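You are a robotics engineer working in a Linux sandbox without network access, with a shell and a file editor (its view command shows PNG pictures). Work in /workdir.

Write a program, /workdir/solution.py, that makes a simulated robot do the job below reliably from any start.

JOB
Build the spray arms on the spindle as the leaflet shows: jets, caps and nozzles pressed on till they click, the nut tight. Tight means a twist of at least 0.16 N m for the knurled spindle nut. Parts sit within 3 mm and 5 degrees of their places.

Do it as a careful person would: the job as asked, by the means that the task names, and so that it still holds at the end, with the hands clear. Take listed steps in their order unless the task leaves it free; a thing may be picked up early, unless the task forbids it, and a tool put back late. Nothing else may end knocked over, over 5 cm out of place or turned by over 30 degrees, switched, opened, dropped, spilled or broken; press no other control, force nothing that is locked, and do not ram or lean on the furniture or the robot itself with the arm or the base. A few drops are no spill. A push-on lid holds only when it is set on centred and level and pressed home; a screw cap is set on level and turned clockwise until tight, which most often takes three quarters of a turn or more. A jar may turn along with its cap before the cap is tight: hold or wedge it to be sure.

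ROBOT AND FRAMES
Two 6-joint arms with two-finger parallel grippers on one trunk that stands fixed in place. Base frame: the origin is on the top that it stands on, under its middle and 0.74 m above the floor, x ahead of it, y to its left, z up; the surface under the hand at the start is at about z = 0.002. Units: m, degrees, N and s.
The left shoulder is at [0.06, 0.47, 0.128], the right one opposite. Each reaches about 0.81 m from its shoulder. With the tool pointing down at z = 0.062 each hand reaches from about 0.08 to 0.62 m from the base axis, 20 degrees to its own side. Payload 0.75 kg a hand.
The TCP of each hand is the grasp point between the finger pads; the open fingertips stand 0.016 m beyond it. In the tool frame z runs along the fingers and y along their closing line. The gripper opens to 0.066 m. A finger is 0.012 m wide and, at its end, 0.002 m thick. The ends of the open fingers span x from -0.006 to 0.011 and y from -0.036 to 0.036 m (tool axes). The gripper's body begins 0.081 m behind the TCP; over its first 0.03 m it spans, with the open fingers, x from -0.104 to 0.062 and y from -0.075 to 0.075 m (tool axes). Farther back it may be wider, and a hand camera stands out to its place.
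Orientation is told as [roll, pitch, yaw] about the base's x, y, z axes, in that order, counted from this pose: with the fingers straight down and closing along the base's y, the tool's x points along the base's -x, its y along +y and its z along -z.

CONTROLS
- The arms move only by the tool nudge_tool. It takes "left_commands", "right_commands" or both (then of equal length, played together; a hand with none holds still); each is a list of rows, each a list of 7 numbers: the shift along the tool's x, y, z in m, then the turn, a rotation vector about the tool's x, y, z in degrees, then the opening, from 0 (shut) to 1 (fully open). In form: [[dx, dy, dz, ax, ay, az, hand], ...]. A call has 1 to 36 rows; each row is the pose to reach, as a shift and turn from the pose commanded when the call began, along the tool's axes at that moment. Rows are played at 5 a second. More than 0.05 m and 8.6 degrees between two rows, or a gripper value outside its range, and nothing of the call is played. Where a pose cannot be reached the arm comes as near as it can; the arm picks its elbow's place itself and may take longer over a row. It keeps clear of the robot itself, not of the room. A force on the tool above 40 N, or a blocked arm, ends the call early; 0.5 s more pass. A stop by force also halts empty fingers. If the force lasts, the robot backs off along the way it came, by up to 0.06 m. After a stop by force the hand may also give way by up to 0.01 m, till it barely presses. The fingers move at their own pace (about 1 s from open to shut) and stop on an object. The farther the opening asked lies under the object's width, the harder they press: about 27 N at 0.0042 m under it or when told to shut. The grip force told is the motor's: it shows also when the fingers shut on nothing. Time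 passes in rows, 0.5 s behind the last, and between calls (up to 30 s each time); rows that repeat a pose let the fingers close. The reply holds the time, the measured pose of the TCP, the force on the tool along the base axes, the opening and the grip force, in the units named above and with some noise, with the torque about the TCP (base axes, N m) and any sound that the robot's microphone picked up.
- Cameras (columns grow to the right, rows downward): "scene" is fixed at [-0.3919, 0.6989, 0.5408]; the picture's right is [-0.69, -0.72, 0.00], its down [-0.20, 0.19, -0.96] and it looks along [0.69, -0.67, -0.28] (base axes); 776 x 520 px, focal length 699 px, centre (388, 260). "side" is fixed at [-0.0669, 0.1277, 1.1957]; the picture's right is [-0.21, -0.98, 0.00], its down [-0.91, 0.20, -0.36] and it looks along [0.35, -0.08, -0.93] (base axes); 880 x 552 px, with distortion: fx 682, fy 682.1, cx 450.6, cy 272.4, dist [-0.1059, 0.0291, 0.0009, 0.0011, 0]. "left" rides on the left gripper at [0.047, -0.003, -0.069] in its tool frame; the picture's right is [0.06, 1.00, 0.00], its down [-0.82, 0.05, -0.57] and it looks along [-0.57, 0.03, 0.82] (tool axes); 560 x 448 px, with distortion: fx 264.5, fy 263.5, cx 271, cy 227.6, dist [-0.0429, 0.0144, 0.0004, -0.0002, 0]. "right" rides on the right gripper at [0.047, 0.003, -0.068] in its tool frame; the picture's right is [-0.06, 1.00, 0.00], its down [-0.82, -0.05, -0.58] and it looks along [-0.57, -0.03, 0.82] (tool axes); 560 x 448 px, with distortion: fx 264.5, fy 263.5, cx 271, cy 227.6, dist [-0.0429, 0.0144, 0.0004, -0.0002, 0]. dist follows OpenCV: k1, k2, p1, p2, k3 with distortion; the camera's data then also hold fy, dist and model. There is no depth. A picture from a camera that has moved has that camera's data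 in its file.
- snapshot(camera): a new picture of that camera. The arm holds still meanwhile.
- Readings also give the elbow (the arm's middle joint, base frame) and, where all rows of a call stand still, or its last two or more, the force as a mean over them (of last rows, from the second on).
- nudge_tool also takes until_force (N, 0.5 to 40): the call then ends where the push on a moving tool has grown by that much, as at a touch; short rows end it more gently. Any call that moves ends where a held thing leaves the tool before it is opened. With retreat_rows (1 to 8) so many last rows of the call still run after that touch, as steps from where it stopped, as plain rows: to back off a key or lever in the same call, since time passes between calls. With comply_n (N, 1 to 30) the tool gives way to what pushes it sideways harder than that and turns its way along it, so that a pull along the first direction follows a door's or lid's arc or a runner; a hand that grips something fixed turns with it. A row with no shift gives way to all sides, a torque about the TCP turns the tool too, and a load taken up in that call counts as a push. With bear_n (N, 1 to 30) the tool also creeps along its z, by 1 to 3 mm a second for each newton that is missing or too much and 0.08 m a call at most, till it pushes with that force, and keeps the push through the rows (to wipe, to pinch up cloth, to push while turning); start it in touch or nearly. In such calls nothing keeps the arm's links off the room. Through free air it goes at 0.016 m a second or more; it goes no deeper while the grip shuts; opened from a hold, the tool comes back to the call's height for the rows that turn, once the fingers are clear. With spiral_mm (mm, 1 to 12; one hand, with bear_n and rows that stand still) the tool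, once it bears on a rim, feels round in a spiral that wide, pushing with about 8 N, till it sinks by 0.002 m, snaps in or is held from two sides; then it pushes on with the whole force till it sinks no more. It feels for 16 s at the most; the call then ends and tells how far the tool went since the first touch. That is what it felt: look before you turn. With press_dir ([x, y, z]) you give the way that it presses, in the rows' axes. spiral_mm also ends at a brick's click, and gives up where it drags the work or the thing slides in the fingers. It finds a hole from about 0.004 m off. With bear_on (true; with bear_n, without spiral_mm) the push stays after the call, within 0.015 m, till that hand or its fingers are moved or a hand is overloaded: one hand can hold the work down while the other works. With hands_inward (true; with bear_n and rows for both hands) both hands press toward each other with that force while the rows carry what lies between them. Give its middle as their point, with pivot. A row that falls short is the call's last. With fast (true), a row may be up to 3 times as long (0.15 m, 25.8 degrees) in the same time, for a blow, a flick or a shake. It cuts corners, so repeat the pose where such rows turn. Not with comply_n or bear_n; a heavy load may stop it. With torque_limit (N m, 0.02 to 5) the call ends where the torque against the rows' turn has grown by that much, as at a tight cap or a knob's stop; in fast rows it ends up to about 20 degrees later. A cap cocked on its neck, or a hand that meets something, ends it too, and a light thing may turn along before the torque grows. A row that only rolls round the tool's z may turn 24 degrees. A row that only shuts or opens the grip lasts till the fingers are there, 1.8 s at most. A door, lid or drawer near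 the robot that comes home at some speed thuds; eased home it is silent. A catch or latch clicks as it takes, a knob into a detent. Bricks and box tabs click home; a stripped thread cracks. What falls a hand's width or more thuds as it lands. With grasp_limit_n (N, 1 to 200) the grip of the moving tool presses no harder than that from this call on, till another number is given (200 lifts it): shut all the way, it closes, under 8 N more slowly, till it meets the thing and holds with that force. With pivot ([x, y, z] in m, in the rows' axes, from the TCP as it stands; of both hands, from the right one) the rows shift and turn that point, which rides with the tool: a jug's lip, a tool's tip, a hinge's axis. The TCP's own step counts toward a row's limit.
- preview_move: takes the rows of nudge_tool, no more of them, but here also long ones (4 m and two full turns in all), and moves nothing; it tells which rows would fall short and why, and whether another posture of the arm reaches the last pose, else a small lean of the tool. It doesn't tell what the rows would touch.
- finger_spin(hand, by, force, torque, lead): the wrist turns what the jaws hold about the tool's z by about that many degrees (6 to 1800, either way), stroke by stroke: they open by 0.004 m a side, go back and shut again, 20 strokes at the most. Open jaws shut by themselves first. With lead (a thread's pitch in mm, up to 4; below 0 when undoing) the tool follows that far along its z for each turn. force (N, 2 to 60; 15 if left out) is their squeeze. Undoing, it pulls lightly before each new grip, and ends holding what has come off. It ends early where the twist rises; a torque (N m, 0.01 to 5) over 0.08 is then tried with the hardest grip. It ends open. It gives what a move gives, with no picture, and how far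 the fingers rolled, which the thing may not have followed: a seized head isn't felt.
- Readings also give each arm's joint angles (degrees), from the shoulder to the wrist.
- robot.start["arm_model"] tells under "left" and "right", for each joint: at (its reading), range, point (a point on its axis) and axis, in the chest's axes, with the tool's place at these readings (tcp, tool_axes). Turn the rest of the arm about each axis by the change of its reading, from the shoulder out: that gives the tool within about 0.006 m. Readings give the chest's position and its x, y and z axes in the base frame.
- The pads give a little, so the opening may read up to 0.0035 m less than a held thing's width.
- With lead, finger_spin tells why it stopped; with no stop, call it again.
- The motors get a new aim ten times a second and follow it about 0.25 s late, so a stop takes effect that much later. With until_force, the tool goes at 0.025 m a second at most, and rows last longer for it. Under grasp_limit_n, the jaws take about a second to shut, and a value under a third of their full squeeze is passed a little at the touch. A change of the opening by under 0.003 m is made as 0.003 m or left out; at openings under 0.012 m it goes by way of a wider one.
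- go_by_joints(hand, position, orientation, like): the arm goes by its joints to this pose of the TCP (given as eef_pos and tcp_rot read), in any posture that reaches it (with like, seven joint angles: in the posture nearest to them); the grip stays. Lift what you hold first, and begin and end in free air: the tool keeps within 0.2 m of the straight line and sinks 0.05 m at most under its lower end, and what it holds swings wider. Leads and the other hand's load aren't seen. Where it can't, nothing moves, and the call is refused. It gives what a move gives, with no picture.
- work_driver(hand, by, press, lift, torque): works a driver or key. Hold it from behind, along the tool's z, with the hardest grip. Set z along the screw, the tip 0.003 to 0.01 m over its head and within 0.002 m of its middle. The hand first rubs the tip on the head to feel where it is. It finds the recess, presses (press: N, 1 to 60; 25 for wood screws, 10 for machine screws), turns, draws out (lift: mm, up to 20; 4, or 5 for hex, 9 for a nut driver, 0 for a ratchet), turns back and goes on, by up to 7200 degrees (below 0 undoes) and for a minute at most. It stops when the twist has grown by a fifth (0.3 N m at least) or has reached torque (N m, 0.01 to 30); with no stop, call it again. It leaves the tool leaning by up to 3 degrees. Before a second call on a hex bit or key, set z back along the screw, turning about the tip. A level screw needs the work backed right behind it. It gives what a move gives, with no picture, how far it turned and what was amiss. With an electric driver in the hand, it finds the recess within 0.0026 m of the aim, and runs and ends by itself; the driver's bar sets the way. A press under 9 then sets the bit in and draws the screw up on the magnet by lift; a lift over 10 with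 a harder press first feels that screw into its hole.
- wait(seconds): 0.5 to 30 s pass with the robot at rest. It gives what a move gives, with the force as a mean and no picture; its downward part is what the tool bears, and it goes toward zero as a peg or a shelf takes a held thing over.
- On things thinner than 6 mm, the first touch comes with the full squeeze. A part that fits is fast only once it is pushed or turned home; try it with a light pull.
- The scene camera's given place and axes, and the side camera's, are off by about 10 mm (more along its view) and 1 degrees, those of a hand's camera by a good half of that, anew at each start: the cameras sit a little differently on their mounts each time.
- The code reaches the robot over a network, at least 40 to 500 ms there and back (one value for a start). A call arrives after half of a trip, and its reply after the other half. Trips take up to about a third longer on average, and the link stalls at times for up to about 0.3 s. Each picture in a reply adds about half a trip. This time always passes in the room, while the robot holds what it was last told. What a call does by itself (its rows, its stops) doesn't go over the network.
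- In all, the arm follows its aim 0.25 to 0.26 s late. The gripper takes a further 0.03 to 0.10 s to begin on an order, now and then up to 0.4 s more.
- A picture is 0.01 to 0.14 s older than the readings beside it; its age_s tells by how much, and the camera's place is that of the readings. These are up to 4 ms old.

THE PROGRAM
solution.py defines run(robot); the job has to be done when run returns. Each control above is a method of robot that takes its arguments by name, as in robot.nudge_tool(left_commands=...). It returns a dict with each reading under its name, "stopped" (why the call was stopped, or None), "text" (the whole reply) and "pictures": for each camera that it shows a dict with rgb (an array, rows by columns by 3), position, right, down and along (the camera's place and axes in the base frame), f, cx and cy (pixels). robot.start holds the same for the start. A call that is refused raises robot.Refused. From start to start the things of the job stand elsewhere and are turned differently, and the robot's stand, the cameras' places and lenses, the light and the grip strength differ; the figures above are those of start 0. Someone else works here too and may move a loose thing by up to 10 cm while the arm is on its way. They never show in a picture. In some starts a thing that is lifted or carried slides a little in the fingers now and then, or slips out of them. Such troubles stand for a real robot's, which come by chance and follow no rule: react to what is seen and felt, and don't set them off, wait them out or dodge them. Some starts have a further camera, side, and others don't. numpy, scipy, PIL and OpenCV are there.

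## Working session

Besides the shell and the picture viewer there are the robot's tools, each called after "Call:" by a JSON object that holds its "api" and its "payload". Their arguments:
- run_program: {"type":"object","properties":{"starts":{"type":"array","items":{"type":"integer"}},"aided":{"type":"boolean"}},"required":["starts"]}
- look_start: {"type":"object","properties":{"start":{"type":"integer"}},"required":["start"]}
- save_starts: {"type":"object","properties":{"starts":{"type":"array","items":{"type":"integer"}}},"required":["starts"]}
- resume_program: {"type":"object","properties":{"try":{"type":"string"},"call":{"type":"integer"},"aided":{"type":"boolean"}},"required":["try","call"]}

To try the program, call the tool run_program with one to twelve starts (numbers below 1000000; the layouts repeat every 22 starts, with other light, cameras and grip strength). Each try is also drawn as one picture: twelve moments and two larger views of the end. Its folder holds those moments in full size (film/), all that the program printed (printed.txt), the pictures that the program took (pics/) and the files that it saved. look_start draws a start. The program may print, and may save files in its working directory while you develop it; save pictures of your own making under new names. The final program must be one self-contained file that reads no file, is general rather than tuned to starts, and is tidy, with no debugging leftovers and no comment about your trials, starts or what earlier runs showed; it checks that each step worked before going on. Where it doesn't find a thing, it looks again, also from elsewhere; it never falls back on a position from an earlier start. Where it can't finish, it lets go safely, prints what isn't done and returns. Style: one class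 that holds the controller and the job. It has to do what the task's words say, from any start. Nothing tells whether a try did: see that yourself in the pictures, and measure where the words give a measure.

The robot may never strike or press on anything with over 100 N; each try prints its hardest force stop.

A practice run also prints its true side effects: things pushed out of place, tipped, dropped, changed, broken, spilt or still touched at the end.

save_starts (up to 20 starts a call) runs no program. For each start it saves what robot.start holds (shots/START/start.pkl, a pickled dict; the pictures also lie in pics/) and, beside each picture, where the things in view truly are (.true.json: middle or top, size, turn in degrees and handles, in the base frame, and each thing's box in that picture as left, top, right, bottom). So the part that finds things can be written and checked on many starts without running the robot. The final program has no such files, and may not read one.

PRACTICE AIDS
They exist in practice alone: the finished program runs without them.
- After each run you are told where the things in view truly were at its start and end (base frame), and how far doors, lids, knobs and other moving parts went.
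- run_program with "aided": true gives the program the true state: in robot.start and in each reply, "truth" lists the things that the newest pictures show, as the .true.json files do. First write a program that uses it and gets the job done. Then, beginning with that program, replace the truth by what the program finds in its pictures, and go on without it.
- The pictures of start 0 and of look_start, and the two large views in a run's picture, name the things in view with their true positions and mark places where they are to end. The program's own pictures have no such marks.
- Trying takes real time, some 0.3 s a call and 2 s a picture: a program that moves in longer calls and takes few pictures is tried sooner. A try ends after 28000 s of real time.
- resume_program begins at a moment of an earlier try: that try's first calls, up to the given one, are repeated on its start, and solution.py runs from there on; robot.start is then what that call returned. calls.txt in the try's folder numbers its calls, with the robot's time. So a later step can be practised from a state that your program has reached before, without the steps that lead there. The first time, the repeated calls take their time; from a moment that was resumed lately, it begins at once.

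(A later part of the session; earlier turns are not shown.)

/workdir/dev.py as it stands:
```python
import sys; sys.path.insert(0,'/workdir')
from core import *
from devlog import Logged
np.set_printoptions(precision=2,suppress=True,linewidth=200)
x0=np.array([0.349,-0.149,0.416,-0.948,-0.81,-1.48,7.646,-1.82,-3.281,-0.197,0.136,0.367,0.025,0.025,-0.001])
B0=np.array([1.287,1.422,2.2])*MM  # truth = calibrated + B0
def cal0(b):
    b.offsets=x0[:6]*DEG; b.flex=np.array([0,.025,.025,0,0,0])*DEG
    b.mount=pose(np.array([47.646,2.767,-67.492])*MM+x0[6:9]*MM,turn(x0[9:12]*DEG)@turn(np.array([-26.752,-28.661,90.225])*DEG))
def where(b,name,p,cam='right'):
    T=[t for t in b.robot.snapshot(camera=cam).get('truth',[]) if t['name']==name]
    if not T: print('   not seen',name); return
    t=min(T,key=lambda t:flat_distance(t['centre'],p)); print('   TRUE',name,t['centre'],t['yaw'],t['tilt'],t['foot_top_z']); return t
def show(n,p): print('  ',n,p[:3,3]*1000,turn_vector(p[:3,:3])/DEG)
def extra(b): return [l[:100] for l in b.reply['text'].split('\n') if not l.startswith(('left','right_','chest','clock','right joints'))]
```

```bash
cd /workdir && ls && wc -l src/*.py && cat build.sh && cat solution.py && cat devlog.py
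```

```text
__pycache__
ba.py
build.sh
cal0.py
core.py
dev.py
devlog.py
dimfit.py
ex.py
exp.py
fric.py
kin.py
models.py
off.py
old
pics
plot_st.py
runs
shots
solution.py
src
stair.py
start0
t1.py
t2.py
t3.py
t4.py
tmp
tools.py
   63 src/1_head.py
   59 src/2_arm.py
  224 src/3_vision.py
   51 src/4_calib.py
  191 src/5_find.py
   73 src/6_plan.py
   18 src/7_survey.py
  196 src/8_control.py
  530 src/9_job.py
 1405 total
cd /workdir; cat src/[1-9]_*.py > core.py
cat >> core.py <<'F'


def debug(*a):
    import sys
    def f(x):
        if isinstance(x, np.ndarray) and x.shape == (4, 4): return '(%.1f %.1f %.1f yaw %.1f tilt %.1f)' % (*(x[:3, 3] / MM), heading(x) / DEG, tilt(x) / DEG)
        if isinstance(x, (np.ndarray, list)): return '[' + ' '.join('%.2f' % v for v in x) + ']'
        return '%.2f' % x if isinstance(x, (float, np.floating)) else str(x)
    LOG.write(' '.join([str(getattr(ROBOT, 'n', ''))] + [f(x) for x in a]) + '\n'); LOG.flush()
import sys
LOG, ROBOT = sys.stdout, None
F
import sys; sys.path.insert(0,'/workdir')
from dev import *
def run(robot):
    b=Builder(Logged(robot)); b.relax()
    for x,y,z,a,l in SURVEY:
        b.move(hand_pose(np.array([x,y,z]),a*DEG,l*DEG)); b.look()
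    print(b.lags/DEG)
import pickle
class Logged:
    """wraps robot, logs all calls"""
    def __init__(s,robot):
        s.r=robot; s.start=robot.start; s.Refused=robot.Refused; s.f=open('log.pkl','wb'); s.n=0
        s._put('start',{},robot.start)
    def _put(s,name,kw,r):
        r={k:v for k,v in r.items()}
        if r.get('pictures'):
            import cv2
            P={}
            for c,p in r['pictures'].items():
                P[c]={k:v for k,v in p.items() if k!='rgb'}
                P[c]['png']=cv2.imencode('.png',p['rgb'][:,:,::-1],[cv2.IMWRITE_PNG_COMPRESSION,1])[1].tobytes()
            r['pictures']=P
        pickle.dump((s.n,name,kw,r),s.f); s.f.flush(); s.n+=1
    def __getattr__(s,name):
        fn=getattr(s.r,name)
        def call(**kw):
            try: r=fn(**kw)
            except s.Refused as e:
                s._put(name,kw,{'refused':str(e)}); raise
            s._put(name,kw,r); return r
        return call
```

```bash
cd /workdir && cat src/1_head.py src/2_arm.py src/3_vision.py src/4_calib.py
```

```text
"""Builds the dishwasher's spray arms on their spindle, with the right hand and its camera."""
import time
from itertools import combinations
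from types import SimpleNamespace

import cv2
import numpy as np
from scipy.ndimage import maximum_filter
from scipy.spatial import cKDTree
from scipy.spatial.transform import Rotation

MM, DEG = 0.001, np.pi / 180
UP = np.array([0.0, 0.0, 1.0])


class Trouble(Exception):
    """A step has not worked."""


# ---------------------------------------------------------------- poses

def turn(vector):
    """Rotation matrix of a rotation vector (rad)."""
    return cv2.Rodrigues(np.array(vector, float))[0]


def turn_vector(rotation):
    return Rotation.from_matrix(rotation).as_rotvec()


def pose(position=(0, 0, 0), rotation=None):
    """4 x 4 pose."""
    result = np.eye(4)
    result[:3, 3] = position
    if rotation is not None:
        result[:3, :3] = rotation
    return result


def carry(frame, points):
    """Points given in a frame, told in that frame's parent."""
    return np.asarray(points) @ frame[:3, :3].T + frame[:3, 3]


def inverse(frame):
    return pose(-frame[:3, :3].T @ frame[:3, 3], frame[:3, :3].T)


def lifted(frame, height):
    return pose(height * UP) @ frame


def heading(frame):
    """Turn of a frame about the vertical, by its y axis."""
    return np.arctan2(-frame[0, 1], frame[1, 1])


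def wrapped(angle, period=2 * np.pi):
    return (angle + period / 2) % period - period / 2


def flat_distance(a, b):
    return np.hypot(a[0] - b[0], a[1] - b[1])


# ---------------------------------------------------------------- the right arm

SHOULDER = np.array([0.06, -0.47, 0.128])
ELBOW_SET, UPPER_ARM, FOREARM, HAND = 0.05955, 0.3, 0.3, 0.2
LINKS = np.array([SHOULDER, [0, 0, 0], [ELBOW_SET, 0, UPPER_ARM], [0, 0, 0], [0, 0, FOREARM], [0, 0, 0]])
JOINT_AXES = np.array([[0, 0, 1], [0, 1, 0], [0, 1, 0], [0, 0, 1], [0, 1, 0], [0, 0, 1.0]])
JOINT_RANGE = np.array([[-170, -95, 24, -160, 12, -170], [170, 67, 174, 160, 122, 170]]) * DEG
STIFFNESS = np.array([150.0, 265.0, 227.0, 30.0, 37.0, 10.0])  # N m / rad
DOWNWARD = np.diag([-1.0, 1.0, -1.0])
TIPS = np.array([4, 0, 17]) * MM  # the point between the fingers' ends, in the tool frame
FULL_OPENING = 66 * MM


def chain(joints):
    """The tool's pose, and a point and the direction of each joint's axis."""
    rotation, position, points, axes = np.eye(3), np.zeros(3), [], []
    for link, axis, angle in zip(LINKS, JOINT_AXES, joints):
        position = position + rotation @ link
        points.append(position)
        axes.append(rotation @ axis)
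        rotation = rotation @ turn(axis * angle)
    return pose(position + HAND * rotation[:, 2], rotation), np.array(points), np.array(axes)


def joint_angles(tool):
    """The joint angles that give a pose of the tool, elbow up; beyond the reach, those of the stretched arm."""
    x, y, z = tool[:3, 3] - HAND * tool[:3, 2] - SHOULDER
    upper, span, slope = np.hypot(ELBOW_SET, UPPER_ARM), np.linalg.norm([x, y, z]), np.arctan2(np.hypot(x, y), z)
    at_shoulder = np.arccos(np.clip((upper ** 2 + span ** 2 - FOREARM ** 2) / (2 * upper * span), -1, 1))
    at_wrist = np.arccos(np.clip((FOREARM ** 2 + span ** 2 - upper ** 2) / (2 * FOREARM * span), -1, 1))
    waist, shoulder = np.arctan2(y, x), slope - at_shoulder - np.arctan2(ELBOW_SET, UPPER_ARM)
    wrist = (turn(waist * UP) @ turn([0, slope + at_wrist, 0])).T @ tool[:3, :3]
    return np.array([waist, shoulder, slope + at_wrist - shoulder, np.arctan2(wrist[1, 2], wrist[0, 2]),
                     np.arccos(np.clip(wrist[2, 2], -1, 1)), np.arctan2(wrist[2, 1], -wrist[2, 0])])


def own_weight(joints):
    """The torque (N m) that the arm's weight puts on each joint."""
    tool, points, axes = chain(joints)
    torque = np.zeros(6)
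    for last, middle, mass in ((1, (points[1] + points[2]) / 2, 0.8), (2, (points[2] + points[4]) / 2, 0.75),
                               (5, points[4] + 0.08 * tool[:3, 2], 0.7)):
        arms = middle - points[:last + 1]
        torque[:last + 1] += 9.8 * mass * (axes[:last + 1, 1] * arms[:, 0] - axes[:last + 1, 0] * arms[:, 1])
    return torque


def point_slopes(joints, point):
    """How a point of the tool moves with each joint: 3 x 6."""
    tool, points, axes = chain(joints)
    return np.cross(axes, carry(tool, point) - points).T


def hand_pose(tips, yaw=0.0, lean=0.0):
    """The tool with its fingers' ends at a point; lean tips the fingers away from the camera's side."""
    rotation = turn(yaw * UP) @ turn([0, -lean, 0]) @ DOWNWARD
    return pose(tips - rotation @ TIPS, rotation)


# ---------------------------------------------------------------- fitting shapes to pictures

def project(view, points):
    """Pixels of points, and whether each lies in the picture."""
    local = (points - view.camera[:3, 3]) @ view.camera[:3, :3]
    x, y = local[..., 0] / np.maximum(local[..., 2], 1e-3), local[..., 1] / np.maximum(local[..., 2], 1e-3)
    k1, k2, p1, p2, k3 = view.dist
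    r2 = np.minimum(x * x + y * y, 4.0)
    gain = 1 + r2 * (k1 + r2 * (k2 + r2 * k3))
    u = view.lens[0, 0] * (x * gain + 2 * p1 * x * y + p2 * (r2 + 2 * x * x)) + view.lens[0, 2]
    v = view.lens[1, 1] * (y * gain + 2 * p2 * x * y + p1 * (r2 + 2 * y * y)) + view.lens[1, 2]
    rows, columns = view.lab.shape[:2]
    return np.stack([u, v], -1), (local[..., 2] > 0.01) & (u > 3) & (u < columns - 4) & (v > 3) & (v < rows - 4)


def sample(image, pixels):
    """Bilinear samples of an image at a 2-D array of pixels."""
    return cv2.remap(image, pixels.astype(np.float32), None, cv2.INTER_LINEAR, borderMode=cv2.BORDER_REPLICATE)


def cone(z0, z1, r0, r1=None, x=0.0, y=0.0, rims=(True, True)):
    """Upright truncated cone, sizes in mm."""
    return SimpleNamespace(round=True, x=x * MM, y=y * MM, z0=z0 * MM, z1=z1 * MM, a=r0 * MM,
                           b=(r0 if r1 is None else r1) * MM, rims=rims)


def circle(z, r, x=0.0, y=0.0):
    """Mouth of a bore, sizes in mm."""
    return cone(z, z, r, x=x, y=y, rims=(False, True))


def box(z0, z1, half_x, half_y, x=0.0, y=0.0, rims=(True, True)):
    """Upright box, sizes in mm."""
    return SimpleNamespace(round=False, x=x * MM, y=y * MM, z0=z0 * MM, z1=z1 * MM, a=half_x * MM, b=half_y * MM, rims=rims)


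def hidden(shape, points, eye, margin=-0.15 * MM):
    """Whether a shape, grown by a margin, stands between the points and the eye (all in its frame)."""
    rays = eye - points
    rays = np.where(np.abs(rays) < 1e-9, 1e-9, rays)
    result = np.zeros(len(points), bool)
    for solid in shape:
        if solid.z1 - solid.z0 < 0.5 * MM:
            continue
        start = points - [solid.x, solid.y, 0]
        ends = (np.array([[solid.z0 - margin], [solid.z1 + margin]]) - start[:, 2]) / rays[:, 2]
        near, far = np.maximum(ends.min(0), 0), np.minimum(ends.max(0), 1)
        if solid.round:
            slope = (solid.b - solid.a) / (solid.z1 - solid.z0)
            radius, growth = solid.a + margin + slope * (start[:, 2] - solid.z0), slope * rays[:, 2]
            a = rays[:, 0] ** 2 + rays[:, 1] ** 2 - growth ** 2
            b = start[:, 0] * rays[:, 0] + start[:, 1] * rays[:, 1] - radius * growth
            c = start[:, 0] ** 2 + start[:, 1] ** 2 - radius ** 2
            steps = np.array([near, far, np.clip(-b / np.maximum(a, 1e-12), near, far)])
            result |= (near < far) & ((a * steps ** 2 + 2 * b * steps + c).min(0) < 0)
        else:
            for axis, half in enumerate((solid.a + margin, solid.b + margin)):
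                ends = (np.array([[-half], [half]]) - start[:, axis]) / rays[:, axis]
                near, far = np.maximum(near, ends.min(0)), np.minimum(far, ends.max(0))
            result |= near < far
    return result


def outline(shape, eye, step):
    """Points and tangents of a shape's edges as seen from the eye (all in its frame)."""
    points, tangents = [], []

    def line(start, end):
        start, span = np.array(start), np.subtract(end, start)
        length = np.linalg.norm(span)
        count = int(np.clip(length / step, 1, 40))
        points.append(start + span * ((np.arange(count) + 0.5) / count)[:, None])
        tangents.append(np.tile(span / length, (count, 1)))

    for solid in shape:
        centre = np.array([solid.x, solid.y, 0])
        if solid.round:
            x, y, z = eye - centre
            for sharp, height, radius in zip(solid.rims, (solid.z0, solid.z1), (solid.a, solid.b)):
                angle = np.linspace(0, 2 * np.pi, int(np.clip(2 * np.pi * radius / step, 10, 48)), endpoint=False)
                if not sharp:
                    angle = angle[(x * np.cos(angle) + y * np.sin(angle) < radius) & (height > solid.z0)]
                points.append(centre + np.stack([radius * np.cos(angle), radius * np.sin(angle), 0 * angle + height], 1))
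                tangents.append(np.stack([-np.sin(angle), np.cos(angle), 0 * angle], 1))
            if solid.z1 - solid.z0 > 1.5 * MM:
                cosine = (solid.a + (solid.b - solid.a) * (z - solid.z0) / (solid.z1 - solid.z0)) / max(np.hypot(x, y), 1e-6)
                for sign in (-1, 1) if abs(cosine) < 0.95 else ():
                    angle = np.arctan2(y, x) + sign * np.arccos(cosine)
                    out = np.array([np.cos(angle), np.sin(angle), 0])
                    line(centre + solid.a * out + [0, 0, solid.z0], centre + solid.b * out + [0, 0, solid.z1])
        else:
            corners = centre + np.array([[1, 1, 0], [-1, 1, 0], [-1, -1, 0], [1, -1, 0]]) * [solid.a, solid.b, 0]
            for k in range(4):
                for wanted, z in zip(solid.rims, (solid.z0, solid.z1)):
                    if wanted:
                        line(corners[k - 1] + [0, 0, z], corners[k] + [0, 0, z])
                if solid.z1 - solid.z0 > 20 * MM:
                    line(corners[k] + [0, 0, solid.z0], corners[k] + [0, 0, solid.z1])
    points, tangents = np.vstack(points), np.vstack(tangents)
    keep = ~hidden(shape, points, eye)
    return points[keep], tangents[keep]


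def surface(shape, step):
    """Points all over a shape's sides and tops, about a step apart."""
    def spread(low, high):
        return np.linspace(low, high, int((high - low) / step) + 2)

    points = []
    for solid in shape:
        if solid.round:
            rings = [(np.interp(z, (solid.z0, solid.z1), (solid.a, solid.b)), z) for z in spread(solid.z0, solid.z1)]
            for radius, z in rings + [(radius, solid.z1) for radius in spread(0, solid.b)[:-1]]:
                angles = np.linspace(0, 2 * np.pi, int(2 * np.pi * radius / step) + 8, endpoint=False)
                points.append(np.stack([solid.x + radius * np.cos(angles), solid.y + radius * np.sin(angles), 0 * angles + z], 1))
        else:
            x, y, z = np.meshgrid(spread(-solid.a, solid.a), spread(-solid.b, solid.b), spread(solid.z0, solid.z1))
            outer = (np.abs(x) == solid.a) | (np.abs(y) == solid.b) | (z == solid.z1)
            points.append(np.stack([x + solid.x, y + solid.y, z], -1)[outer])
    return np.vstack(points)


def uncovered(view, points, pixels, covers):
    """Whether neither the fingers nor any of the covering things stand before the points."""
    free = sample(view.fingers, pixels[None])[0] == 0
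    for cover in covers:
        back = inverse(cover.place)
        free &= ~hidden(cover.shape, carry(back, points), carry(back, view.camera[:3, 3]), 0.4 * MM)
    return free


def edge_points(view, shape, place, covers=()):
    """The edge points of a placed shape that a view can show: points (in the shape's frame), pixels and normals."""
    eye = carry(inverse(place), view.camera[:3, 3])
    points, tangents = outline(shape, eye, 3 * np.linalg.norm(eye) / view.lens[0, 0])
    world = carry(place, points)
    pixels, keep = project(view, world)
    along = project(view, carry(place, points + 0.2 * MM * tangents))[0] - pixels
    normals = along[:, ::-1] * [1, -1] / (np.linalg.norm(along, axis=1, keepdims=True) + 1e-9)
    if keep.any():
        keep &= uncovered(view, world, pixels, covers)
    return points[keep], pixels[keep], normals[keep]


def find_edges(view, pixels, normals, reach, tint=1.0):
    """Distance along each normal to the likeliest edge within reach (px), and that edge's strength."""
    steps = np.arange(-reach - 1.5, reach + 1.51, 0.5)
    line = pixels[:, None] + steps[:, None] * normals[:, None]
    side = normals[:, None, ::-1] * [1, -1]
    colour = (sample(view.lab, line) + sample(view.lab, line + side) + sample(view.lab, line - side)) / 3
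    slope = np.linalg.norm((colour[:, 3:] - colour[:, :-3]) * np.float32([1, tint, tint]), axis=2)
    steps = (steps[3:] + steps[:-3]) / 2
    left, middle, right = slope[:, :-2], slope[:, 1:-1], slope[:, 2:]
    score = np.sqrt(middle) * ((middle >= left) & (middle > right)) * np.exp(-0.5 * (steps[1:-1] / reach) ** 2)
    rows, best = np.arange(len(pixels)), score.argmax(1)
    left, middle, right = left[rows, best], middle[rows, best], right[rows, best]
    shift = 0.25 * (right - left) / np.maximum(2 * middle - left - right, 1e-6)
    return steps[1:-1][best] + np.clip(shift, -0.25, 0.25), middle * (score[rows, best] > 0)


def slide_shape(views, shape, place, span, covers=()):
    """The place, shifted level by up to span, at which most of a shape's edge points lie on edges."""
    shifts = np.mgrid[-10:11, -10:11].reshape(2, -1).T * span / 10
    score = np.zeros(len(shifts))
    for view in views:
        points, pixels, normals = edge_points(view, shape, place, covers)
        if len(points) < 4:
            continue
        slopes = np.array([project(view, carry(place, points) + MM * unit)[0] - pixels for unit in np.eye(3)[:2]]) / MM
        shifted = pixels + np.tensordot(shifts, slopes, 1)
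        reach = max(1.0, 0.06 * span * np.abs(slopes).max()) * normals
        along = reach[:, ::-1] * [1, -1]
        across, lengthwise = (np.linalg.norm(sample(view.lab, shifted + step) - sample(view.lab, shifted - step), axis=2)
                              for step in (reach, along))
        score += ((across - lengthwise) / (across + lengthwise + 6)).mean(1)
    return pose([*shifts[np.argmax(score - 1e-3 * np.linalg.norm(shifts, axis=1))], 0]) @ place


def fit_shape(views, shape, place, doubt, reaches, covers=(), tint=1.0):
    """Move a shape till its edges lie on those in the views.

    doubt holds how far off the given place may be: three lengths and three angles, along and about its parent's axes.
    Returns the new place and the share of the shape's edge points that found an edge there.
    """
    state, share = np.zeros(6), 0.0
    weight = np.diag(1 / np.square(doubt))

    def placed(change):
        return pose(place[:3, 3] + change[:3], turn(change[3:]) @ place[:3, :3])

    for reach in reaches:
        slopes, gaps, strengths = [], [], []
        for view in views:
            points, pixels, normals = edge_points(view, shape, placed(state), covers)
            if len(points) < 4:
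                continue
            gap, strength = find_edges(view, pixels, normals, reach, tint)
            moved = [project(view, carry(placed(state + 1e-5 * unit), points))[0] for unit in np.eye(6)]
            slopes.append(((np.array(moved) - pixels) * normals).sum(2).T / 1e-5)
            gaps.append(gap)
            strengths.append(strength)
        if not gaps:
            return place, 0.0
        slope, gap, strength = np.vstack(slopes), np.concatenate(gaps), np.concatenate(strengths)
        trust = np.clip((strength - 1.5) / 8, 0, 1)
        step = np.zeros(6)
        for scale in np.geomspace(reach, max(reach / 4, 0.4), 6):
            pull = trust / (1 + ((gap - slope @ step) / scale) ** 2) / max(scale, 1) ** 2
            step = np.linalg.solve(slope.T @ (slope * pull[:, None]) + weight, slope.T @ (pull * gap) - weight @ state)
        state += step
        share = np.mean((np.abs(gap - slope @ step) < 0.8) & (strength > 2.5))
    return placed(state), share


def finger_mask(view, mount):
    """Where the fingers cover a view."""
    mask = np.zeros(view.rgb.shape[:2], np.uint8)
    corners = np.array([[-1, 0, 17], [9.5, 0, 17], [9.5, 2, 17], [23, 19, -38], [30, 70, -45], [-40, 70, -66], [-14, 4, -66]])
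    for side in (-1, 1):
        local = carry(inverse(mount), (corners * MM + [0, view.width / 2, 0]) * [1, side, 1])
        cv2.fillPoly(mask, [np.int32((local / local[:, 2:]) @ view.lens[:2].T)], 255)
    return cv2.dilate(mask, np.ones((9, 9), np.uint8))


# ---------------------------------------------------------------- calibrating arm and camera

def rays_through(view, pixels):
    """Directions of pixels in the camera's frame, with z = 1."""
    flat = cv2.undistortPoints(np.reshape(pixels, (-1, 1, 2)).astype(float), view.lens, view.dist)[:, 0]
    return np.c_[flat, np.ones(len(flat))]


def matched_rays(views):
    """Spots that two views both show: the views' numbers and the rays in each."""
    sift, found = cv2.SIFT_create(1500, contrastThreshold=0.02, enable_precise_upscale=True), []
    for view in views:
        spots, looks = sift.detectAndCompute(cv2.cvtColor(view.rgb, cv2.COLOR_RGB2GRAY), 255 - view.fingers)
        small = np.array([spot.size < 9 for spot in spots], bool)
        if small.sum() > 10:
            looks = np.sqrt(looks[small] / looks[small].sum(1, keepdims=True))
            found.append((rays_through(view, [spot.pt for spot in spots])[small], looks))
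        else:
            found.append(None)
    result = []
    for i, j in combinations([k for k in range(len(views)) if found[k]], 2):
        likeness = found[i][1] @ found[j][1].T
        best, (second, first) = likeness.argmax(1), np.partition(likeness, -2, axis=1)[:, -2:].T
        a, b = found[i][0], found[j][0][best]
        keep = (1 - first < 0.55 * (1 - second)) & (likeness.argmax(0)[best] == np.arange(len(best)))
        keep &= np.linalg.norm(a - b, axis=1) > 0.01
        if keep.sum() >= 10:
            chosen = np.flatnonzero(keep)[::keep.sum() // 150 + 1]
            result.append((np.full(len(chosen), i), np.full(len(chosen), j), a[chosen], b[chosen]))
    return [np.concatenate(column) for column in zip(*result)]


def ray_gaps(cameras, first, second, a, b):
    """By what angle each pair of rays fails to meet."""
    a, b = np.einsum("nij,nj->ni", cameras[first, :3, :3], a), np.einsum("nij,nj->ni", cameras[second, :3, :3], b)
    base = cameras[second, :3, 3] - cameras[first, :3, 3]
    across_a, across_b = np.cross(base, a), np.cross(base, b)
    size = (np.cross(across_a, cameras[second, :3, 2]) ** 2 + np.cross(across_b, cameras[first, :3, 2]) ** 2).sum(1)
    return (across_a * b).sum(1) / np.sqrt(size + 1e-12)


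def meeting_points(cameras, first, second, a, b):
    """The points in the room at which pairs of rays meet at a fair angle."""
    good = np.abs(ray_gaps(cameras, first, second, a, b)) < 0.1 * DEG
    a, b = np.einsum("nij,nj->ni", cameras[first, :3, :3], a), np.einsum("nij,nj->ni", cameras[second, :3, :3], b)
    across = np.cross(a, b)
    depth = (np.cross(cameras[second, :3, 3] - cameras[first, :3, 3], b) * across).sum(1) / (across ** 2 + 1e-12).sum(1)
    good &= (depth > 0.05) & (np.linalg.norm(across, axis=1) > 0.12 * np.linalg.norm(a, axis=1) * np.linalg.norm(b, axis=1))
    return (cameras[first, :3, 3] + depth[:, None] * a)[good]
```

```bash
cd /workdir && cat src/5_find.py src/6_plan.py src/7_survey.py
```

```text
# ---------------------------------------------------------------- the things of the job

def small_part(name, count, colour, grip, *shape):
    """A round part. Its colour is a hue (degrees) with a saturation, or a word; grip is how high the fingers' ends go."""
    return SimpleNamespace(name=name, count=count, colour=colour, grip=grip * MM, shape=list(shape), stubs=None,
                           radius=max(solid.a for solid in shape), height=max(solid.z1 for solid in shape))


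def spray_arm(name, bar, hub, top, stubs):
    """A bar along y with a hub; each stub is told by its distance from the hub, its radius and that of its mouth."""
    stubs = {side * y * MM: [cone(bar.z1 / MM, top - 1.5, radius, y=side * y, rims=(True, False)), circle(top, mouth, y=side * y)]
             for y, radius, mouth in stubs for side in (-1, 1)}
    return SimpleNamespace(name=name, count=1, colour=None, grip=bar.z1 + 3 * MM, stubs=stubs, stub_top=top * MM, bar=bar,
                           radius=hub.a, height=hub.z1, shape=[bar, hub, circle(hub.z1 / MM, 7)] + sum(stubs.values(), []))


JET = cone(0, 13, 8.5, rims=(True, False)), cone(13, 18, 8.5, 5, rims=(False, True)), circle(18, 2)
RING = small_part("bearing ring", 2, "white", 3, cone(0, 12, 16.9), circle(12, 7))
SLEEVE = small_part("spacer sleeve", 1, "black", 6, cone(0, 22, 11.9), circle(22, 7))
WASHER = small_part("thrust washer", 1, (29, 0.9), 2, cone(0, 9, 14.9), circle(9, 7))
CAP = small_part("flushing cap", 2, (150, 0.6), 3, cone(0, 15, 10.8, rims=(True, False)), cone(15, 17, 10.8, 9.5, rims=(False, True)))
DRIVE_JET = small_part("drive jet", 2, (62, 0.78), 3, *JET)
WASH_JET = small_part("wash jet", 4, (-77, 0.78), 3, *JET)
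NOZZLE = small_part("rinse nozzle", 4, (96, 0.58), 2.5, cone(0, 10, 7, rims=(True, False)), cone(10, 17, 7, 4, rims=(False, True)),
                    circle(17, 1))
NUT = small_part("spindle nut", 1, "black", 8, cone(0, 7, 10.5), cone(7, 20, 15.7, rims=(True, False)),
                 cone(20, 22, 15.7, 14.1, rims=(False, True)))
WASH_ARM = spray_arm("wash arm", box(0, 16.7, 13.7, 162), cone(0, 25.8, 21.8), 26,
                     [(48, 4.1, 2.3), (80, 4.1, 2.3), (112, 4.1, 2.3), (146, 5.7, 4.3)])
RINSE_ARM = spray_arm("rinse arm", box(0, 14, 7.8, 115), cone(0, 29.8, 17.7), 23.5, [(55, 3.45, 1.4), (100, 3.45, 1.4)])
STAND = SimpleNamespace(name="stand", count=1, colour=None, radius=70 * MM, height=0.0, shape=[
    box(0, 7.1, 44, 54.6), box(0, 5.1, 14.4, 144.7), box(5, 50.5, 11.8, 9.6, y=130.1), box(5, 50.5, 11.8, 9.6, y=-130.1),
    cone(7, 14, 27.6, 20.7, rims=(True, False)), cone(14, 39.4, 20.7, rims=(False, True)), cone(39.4, 151.4, 5.8),
    cone(151.4, 164, 3.9, rims=(False, False)), circle(165.1, 3)])
KINDS = [WASH_ARM, RINSE_ARM, RING, WASHER, NUT, SLEEVE, CAP, DRIVE_JET, WASH_JET, NOZZLE]
COLLAR_TOP, SHAFT_TOP, SPINDLE_TOP = 40 * MM, 154 * MM, 166 * MM


def thing(kind, place, shape=None, step=4 * MM):
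    shape = shape or kind.shape
    return SimpleNamespace(kind=kind, place=place, shape=shape, points=surface(shape, step))


def cloud(things):
    return np.vstack([carry(item.place, item.points) for item in things])


def shifted(shape, y, z):
    return [SimpleNamespace(**{**vars(solid), "y": solid.y + y, "z0": solid.z0 + z, "z1": solid.z1 + z}) for solid in shape]


def tilt(place):
    return np.arccos(np.clip(place[2, 2], -1, 1))


# ---------------------------------------------------------------- finding things on the bench

CELL = 2 * MM
BENCH = np.stack(np.meshgrid(np.arange(0, 0.68, CELL), np.arange(-0.64, 0.22, CELL), [12 * MM], indexing="ij"), -1)[:, :, 0]
FREE_BENCH = (np.linalg.norm(BENCH - SHOULDER * [1, 1, 0], axis=2) > 0.11) & (np.linalg.norm(BENCH, axis=2) > 0.07)


def doubts(x, y, z, tilt=0.01, yaw=0.01):
    """For fit_shape, from mm and degrees."""
    return np.array([x * MM, y * MM, z * MM, tilt * DEG, tilt * DEG, yaw * DEG])


def bench_picture(views, covers):
    """The bench from straight above: for each cell, the median colour over the views that show it (else not a number)."""
    layers = []
    for view in views:
        blocked = view.fingers.copy()
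        for cover in covers:
            for solid in cover.shape:
                if cover.place[2, 3] + solid.z1 > 35 * MM:
                    pixels = project(view, carry(cover.place, surface([solid], 1.0)))[0]
                    cv2.fillConvexPoly(blocked, cv2.convexHull(np.int32(pixels)), 255)
        pixels, shown = project(view, BENCH)
        rays = BENCH - view.camera[:3, 3]
        shown &= (sample(blocked, pixels) == 0) & (rays[..., 2] < -0.5 * np.linalg.norm(rays, axis=2))
        layers.append(np.where(shown[..., None], sample(view.lab, pixels), np.nan))
    layers = np.sort(layers, axis=0)
    count = np.isfinite(layers).sum(0, keepdims=True)
    return (np.take_along_axis(layers, (count - 1) // 2, 0) + np.take_along_axis(layers, count // 2, 0))[0] / 2


def saturations(lab):
    """Hue and saturation as a complex number, which shadows hardly change."""
    return (lab[..., 1] + 1j * lab[..., 2]) / (lab[..., 0] + 16)


def likeness(lab, colour):
    """How well Lab colours match a part's, from 0 to 1."""
    tint = saturations(lab)
    if isinstance(colour, str):
        shade = (lab[..., 0] - 35) / 60 if colour == "white" else (55 - lab[..., 0]) / 22
        return np.nan_to_num(np.clip(shade, 0, 1) * np.exp(-(np.abs(tint) / 0.18) ** 4))
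    tint = tint * np.exp(-1j * colour[0] * DEG) / colour[1]
    return np.nan_to_num(np.exp(-(np.minimum(tint.real - 1, 0) / 0.45) ** 4 - (np.angle(tint) / (17 * DEG)) ** 4))


def peaks(score, count, least):
    """The cells of a score's highest peaks."""
    cells = np.argwhere((score == maximum_filter(score, 11)) & (score > least))
    return [tuple(cell) for cell in cells[np.argsort(-score[tuple(cells.T)])[:count]]]


def spots_by_colour(picture, kind):
    """Where a patch of a round part's colour and size stands out."""
    away = np.hypot(*np.mgrid[-13:14, -13:14]) * CELL
    inside = (away < 0.85 * kind.radius) & (away > 7 * MM if kind is RING else True)
    outside = (away > kind.radius + 2 * MM) & (away < kind.radius + 8 * MM)
    bore = away < 4 * MM if kind is RING else outside
    score = cv2.filter2D(likeness(picture, kind.colour), -1, inside / inside.sum() - 0.5 * (outside / outside.sum() + bore / bore.sum()))
    return [pose(BENCH[cell] * [1, 1, 0]) for cell in peaks(score * FREE_BENCH, kind.count + 10, 0.08)]


def spots_by_outline(picture, kind):
    """Where, and turned how, the edges run as those of a long thing do."""
    slopes = cv2.Sobel(picture, -1, 0, 1) + 1j * cv2.Sobel(picture, -1, 1, 0)
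    field = np.nan_to_num((slopes ** 2).sum(2))
    field /= np.abs(field) + 30 ** 2
    field = [cv2.GaussianBlur(half, None, 1) for half in (field.real, field.imag)]
    points, tangents = outline(kind.shape[:3], 10 * UP, 4 * MM)
    yaws, scores = np.arange(-90, 90, 2.5) * DEG, []
    for yaw in yaws:
        cells = np.round(points @ turn(yaw * UP).T / CELL).astype(int) + 85
        pattern = np.zeros((171, 171), complex)
        pattern[cells[:, 0], cells[:, 1]] = -((tangents[:, 0] + 1j * tangents[:, 1]) * np.exp(1j * yaw)) ** 2 / len(points)
        scores.append(cv2.filter2D(field[0], -1, pattern.real) + cv2.filter2D(field[1], -1, pattern.imag))
    best = np.argmax(scores, 0)
    return [pose(BENCH[cell] * [1, 1, 0], turn(yaws[best[cell]] * UP)) for cell in peaks(np.max(scores, 0), 6, 0.1)]


def colour_share(views, kind, place, covers=()):
    """How much of a placed part shows its colour."""
    if kind.colour is None:
        return 1.0
    angles = np.arange(12) * 30 * DEG
    points = carry(place, [[0.7 * kind.radius * np.cos(angle), 0.7 * kind.radius * np.sin(angle), share * kind.height]
                           for angle in angles for share in (0.5, 0.8)])
    shares = []
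    for view in views:
        pixels, shown = project(view, points)
        shown &= uncovered(view, points, pixels, covers)
        shares += list(likeness(sample(view.lab, pixels[None])[0], kind.colour)[shown])
    return np.mean(shares) if len(shares) >= 8 else 0.0


def nearest_views(views, point, count=6):
    """The views that show a point from nearest."""
    shown = []
    for view in views:
        pixel, inside = project(view, point[None])
        if inside[0] and not sample(view.fingers, pixel[None])[0, 0]:
            shown.append(view)
    return sorted(shown, key=lambda view: np.linalg.norm(view.camera[:3, 3] - point))[:count]


def locate(views, kind, place, span, covers):
    """The true place of a thing that lies within span of a guess, and how sure that is, from 0 to 1."""
    place = slide_shape(views, kind.shape, place, span, covers)
    if kind.colour is None:
        return fit_shape(views, kind.shape, place, doubts(2, 2, 2, tilt=0.5, yaw=3), (6, 4, 2.5, 1.5), covers)
    doubt = doubts(2, 2, 1, tilt=5, yaw=15 if 45 * DEG < tilt(place) < 135 * DEG else 0.01)
    place, share = fit_shape(views, kind.shape, place, doubt, (4, 2.5, 1.5, 1.5), covers)
    return place, share * min(1.0, 2 * colour_share(views, kind, place, covers))


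def ways_to_lie(kind, spot):
    """The places that a fallen part may have at a spot: on its head, or on its side."""
    ways = [] if kind in (RING, WASHER, SLEEVE) else [pose(spot + kind.height * UP, DOWNWARD)]
    for yaw in np.arange(0, 360, 30) * DEG:
        rotation = turn(yaw * UP) @ turn([0, -np.pi / 2, 0])
        ways.append(pose(spot + kind.radius * UP - rotation[:, 2] * kind.height / 2, rotation))
    return ways


def sightings(views, picture, kind, covers, fallen=False):
    """The places where a thing of that kind seems to be, each with a score from 0 to 1, the best first."""
    found = []
    for spot in (spots_by_colour if kind.colour else spots_by_outline)(picture, kind):
        near = nearest_views(views, spot[:3, 3] + 10 * MM * UP, 4 if fallen else 6)
        ways = [spot] + (ways_to_lie(kind, spot[:3, 3]) if fallen and kind.colour else [])
        place, score = max((locate(near, kind, way, 15 * MM, covers) for way in ways), key=lambda result: result[1])
        found.append((score * min(1.0, 0.5 + 0.25 * len(near)), place))
    found.sort(key=lambda sighting: -sighting[0])
    return [(score, place) for k, (score, place) in enumerate(found)
            if all(flat_distance(place[:3, 3], other[:3, 3]) > kind.radius for _, other in found[:k])]


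# ---------------------------------------------------------------- keeping clear

# The hand, in mm along the tool's axes; "back" counts from the fingers' ends.
FINGER_BACK, FINGER_FRONT, FINGER_REAR, FINGER_THICKNESS = np.array([[0, 55, 70, 98], [-1, -20, -27, -27], [9.5, 24, 30, 30],
                                                                     [2.5, 20, 23, 30]]) * MM
HAND_BLOCKS = np.array([[[-32, -78, 98], [32, 78, 135]], [[35, -18, 78], [64, 18, 120]],
                        [[-106, -28, 105], [0, 28, 180]], [[-35, -35, 135], [35, 35, 240]]]) * MM
ROBOT_BASES = np.vstack([surface([cone(0, 12, 108), cone(12, 90, 72)], 6 * MM) + SHOULDER * [1, 1, 0],
                         surface([cone(0, 100, 48), cone(100, 300, 25, x=-15)], 6 * MM)])


def leaflet(points):
    """A slab in the place of the printed sheet that stands among these points; a list of one, or of none."""
    points = points[(points[:, 2] > 0.04) & (points[:, 2] < 0.4) & (np.linalg.norm(points - SHOULDER, axis=1) < 1.1)]
    if len(points) < 200:
        return []
    trios = points[np.random.default_rng(0).integers(len(points), size=(200, 3))]
    normals = np.cross(trios[:, 1] - trios[:, 0], trios[:, 2] - trios[:, 0]) + 1e-12
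    normals /= np.linalg.norm(normals, axis=1, keepdims=True)
    within = np.abs(normals @ points.T - (normals * trios[:, 0]).sum(1, keepdims=True)) < 2 * MM
    sheet = points[within[np.argmax(within.sum(1) * (np.abs(normals[:, 2]) < 0.9))]]
    sheet = sheet[cKDTree(sheet).query(sheet, 15)[0][:, -1] < 20 * MM]
    if len(sheet) < 100:
        return []
    normal = np.linalg.svd(sheet - sheet.mean(0), full_matrices=False)[2][2]
    normal *= np.sign(normal @ (SHOULDER - sheet[0]))
    level = np.cross(UP, normal) / np.linalg.norm(np.cross(UP, normal))
    frame = pose(sheet.mean(0), np.array([level, np.cross(normal, level), normal]).T)
    low, high = np.percentile(carry(inverse(frame), sheet)[:, :2] / MM, [0.2, 99.8], axis=0) + [[-16, 0], [16, 25]]
    low[1] = -frame[2, 3] / frame[2, 1] / MM
    return [thing(None, frame, [box(-25, 1, *(high - low) / 2, *(high + low) / 2)], 7 * MM)]


def clutter(picture, known):
    """Points over the brightly coloured patches of the bench that belong to none of the known points."""
    coloured = cv2.erode(np.uint8(np.nan_to_num(np.abs(saturations(picture))) > 0.45), np.ones((2, 2)))[::2, ::2] > 0
    cells = BENCH[::2, ::2][coloured]
    cells = cells[cKDTree(known[:, :2]).query(cells[:, :2])[0] > 14 * MM]
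    return np.vstack([cells, cells + 18 * MM * UP])


def plain_cells(picture, middle):
    """The cells of the bench that lie well within the even surface round a point."""
    colours = np.nan_to_num(picture)
    usual = np.median(colours[np.linalg.norm(BENCH - middle, axis=2) < 0.13], axis=0)
    plain = np.linalg.norm((colours - usual) * [0.4, 1, 1], axis=2) < 8
    return BENCH[cv2.distanceTransform(np.uint8(plain), cv2.DIST_L2, 3) * CELL > 22 * MM][::5] * [1, 1, 0]


def block_gap(points, low, high):
    """Distance of the nearest point from a block; below zero inside it."""
    beyond = np.maximum(low - points, points - high)
    return (np.linalg.norm(np.maximum(beyond, 0), axis=1) + np.minimum(beyond.max(1), 0)).min(initial=1.0)


def hand_gap(points, tool, opening):
    """How far the hand at this pose keeps from the points, and its body from the bench."""
    local = carry(inverse(tool), points) * [1, 1, -1] + TIPS[2] * UP
    local = local[np.abs(local - 0.1 * UP).max(1) < 0.15]
    front, rear, thickness = (np.interp(local[:, 2], FINGER_BACK, size) for size in (FINGER_FRONT, FINGER_REAR, FINGER_THICKNESS))
    zero = 0 * front
    finger = block_gap(np.c_[local[:, 0], np.abs(local[:, 1]) - opening / 2, local[:, 2]],
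                       np.c_[front, zero, zero], np.c_[rear, thickness, zero + FINGER_BACK[-1]])
    lowest = carry(tool, np.array([[-106, 0, -88], [64, 0, -61]]) * MM)[:, 2].min()
    return min(finger, lowest, *(block_gap(local, *block) for block in HAND_BLOCKS))


def forearm_gap(points, joints):
    elbow, wrist = chain(joints)[1][[2, 4]]
    shares = np.clip((points - elbow) @ (wrist - elbow) / FOREARM ** 2, 0, 1)
    return np.linalg.norm(points - elbow - shares[:, None] * (wrist - elbow), axis=1).min(initial=1.0) - 30 * MM


# ---------------------------------------------------------------- controller and job

# Where the hand looks over the bench from: x, y, z of its fingers' ends (m), yaw and lean (degrees).
SURVEY = [(0.22, -0.47, 0.24, 0, -10), (0.32, -0.50, 0.22, 0, 0), (0.36, -0.47, 0.15, 15, 30), (0.42, -0.48, 0.22, 10, 10),
          (0.38, -0.42, 0.22, 80, 0), (0.32, -0.45, 0.25, 45, 15), (0.44, -0.36, 0.22, 0, 10), (0.30, -0.36, 0.30, -20, 15),
          (0.18, -0.33, 0.22, 0, -10), (0.10, -0.29, 0.23, 30, -5), (0.12, -0.20, 0.22, 0, -10), (0.24, -0.22, 0.23, 0, 0),
          (0.33, -0.22, 0.23, 0, 0), (0.30, -0.25, 0.33, 0, 25), (0.43, -0.22, 0.23, 10, 12), (0.36, -0.14, 0.23, -75, 0),
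          (0.33, -0.10, 0.24, -45, 15), (0.41, -0.08, 0.21, 15, 20), (0.41, -0.06, 0.16, -10, 25), (0.38, -0.02, 0.20, 50, 22),
          (0.30, 0.02, 0.20, 55, 20), (0.31, -0.06, 0.21, 0, 5), (0.22, -0.06, 0.21, 0, 0), (0.15, -0.10, 0.21, 0, -5),
          (0.20, -0.16, 0.23, 100, 0), (0.25, -0.30, 0.23, 150, 0)]

# What the leaflet puts on the stubs, by their distance from the hub (mm).
FITTINGS = {WASH_ARM.name: {146: CAP, 112: DRIVE_JET, 80: WASH_JET, 48: WASH_JET}, RINSE_ARM.name: {100: NOZZLE, 55: NOZZLE}}
ARM_YAWS = {WASH_ARM.name: 0.0, RINSE_ARM.name: 90 * DEG}
SURE = 0.5  # the score from which a thing counts as seen
PADS = TIPS - 4 * MM * UP  # the middle of the grip, in the tool frame
```

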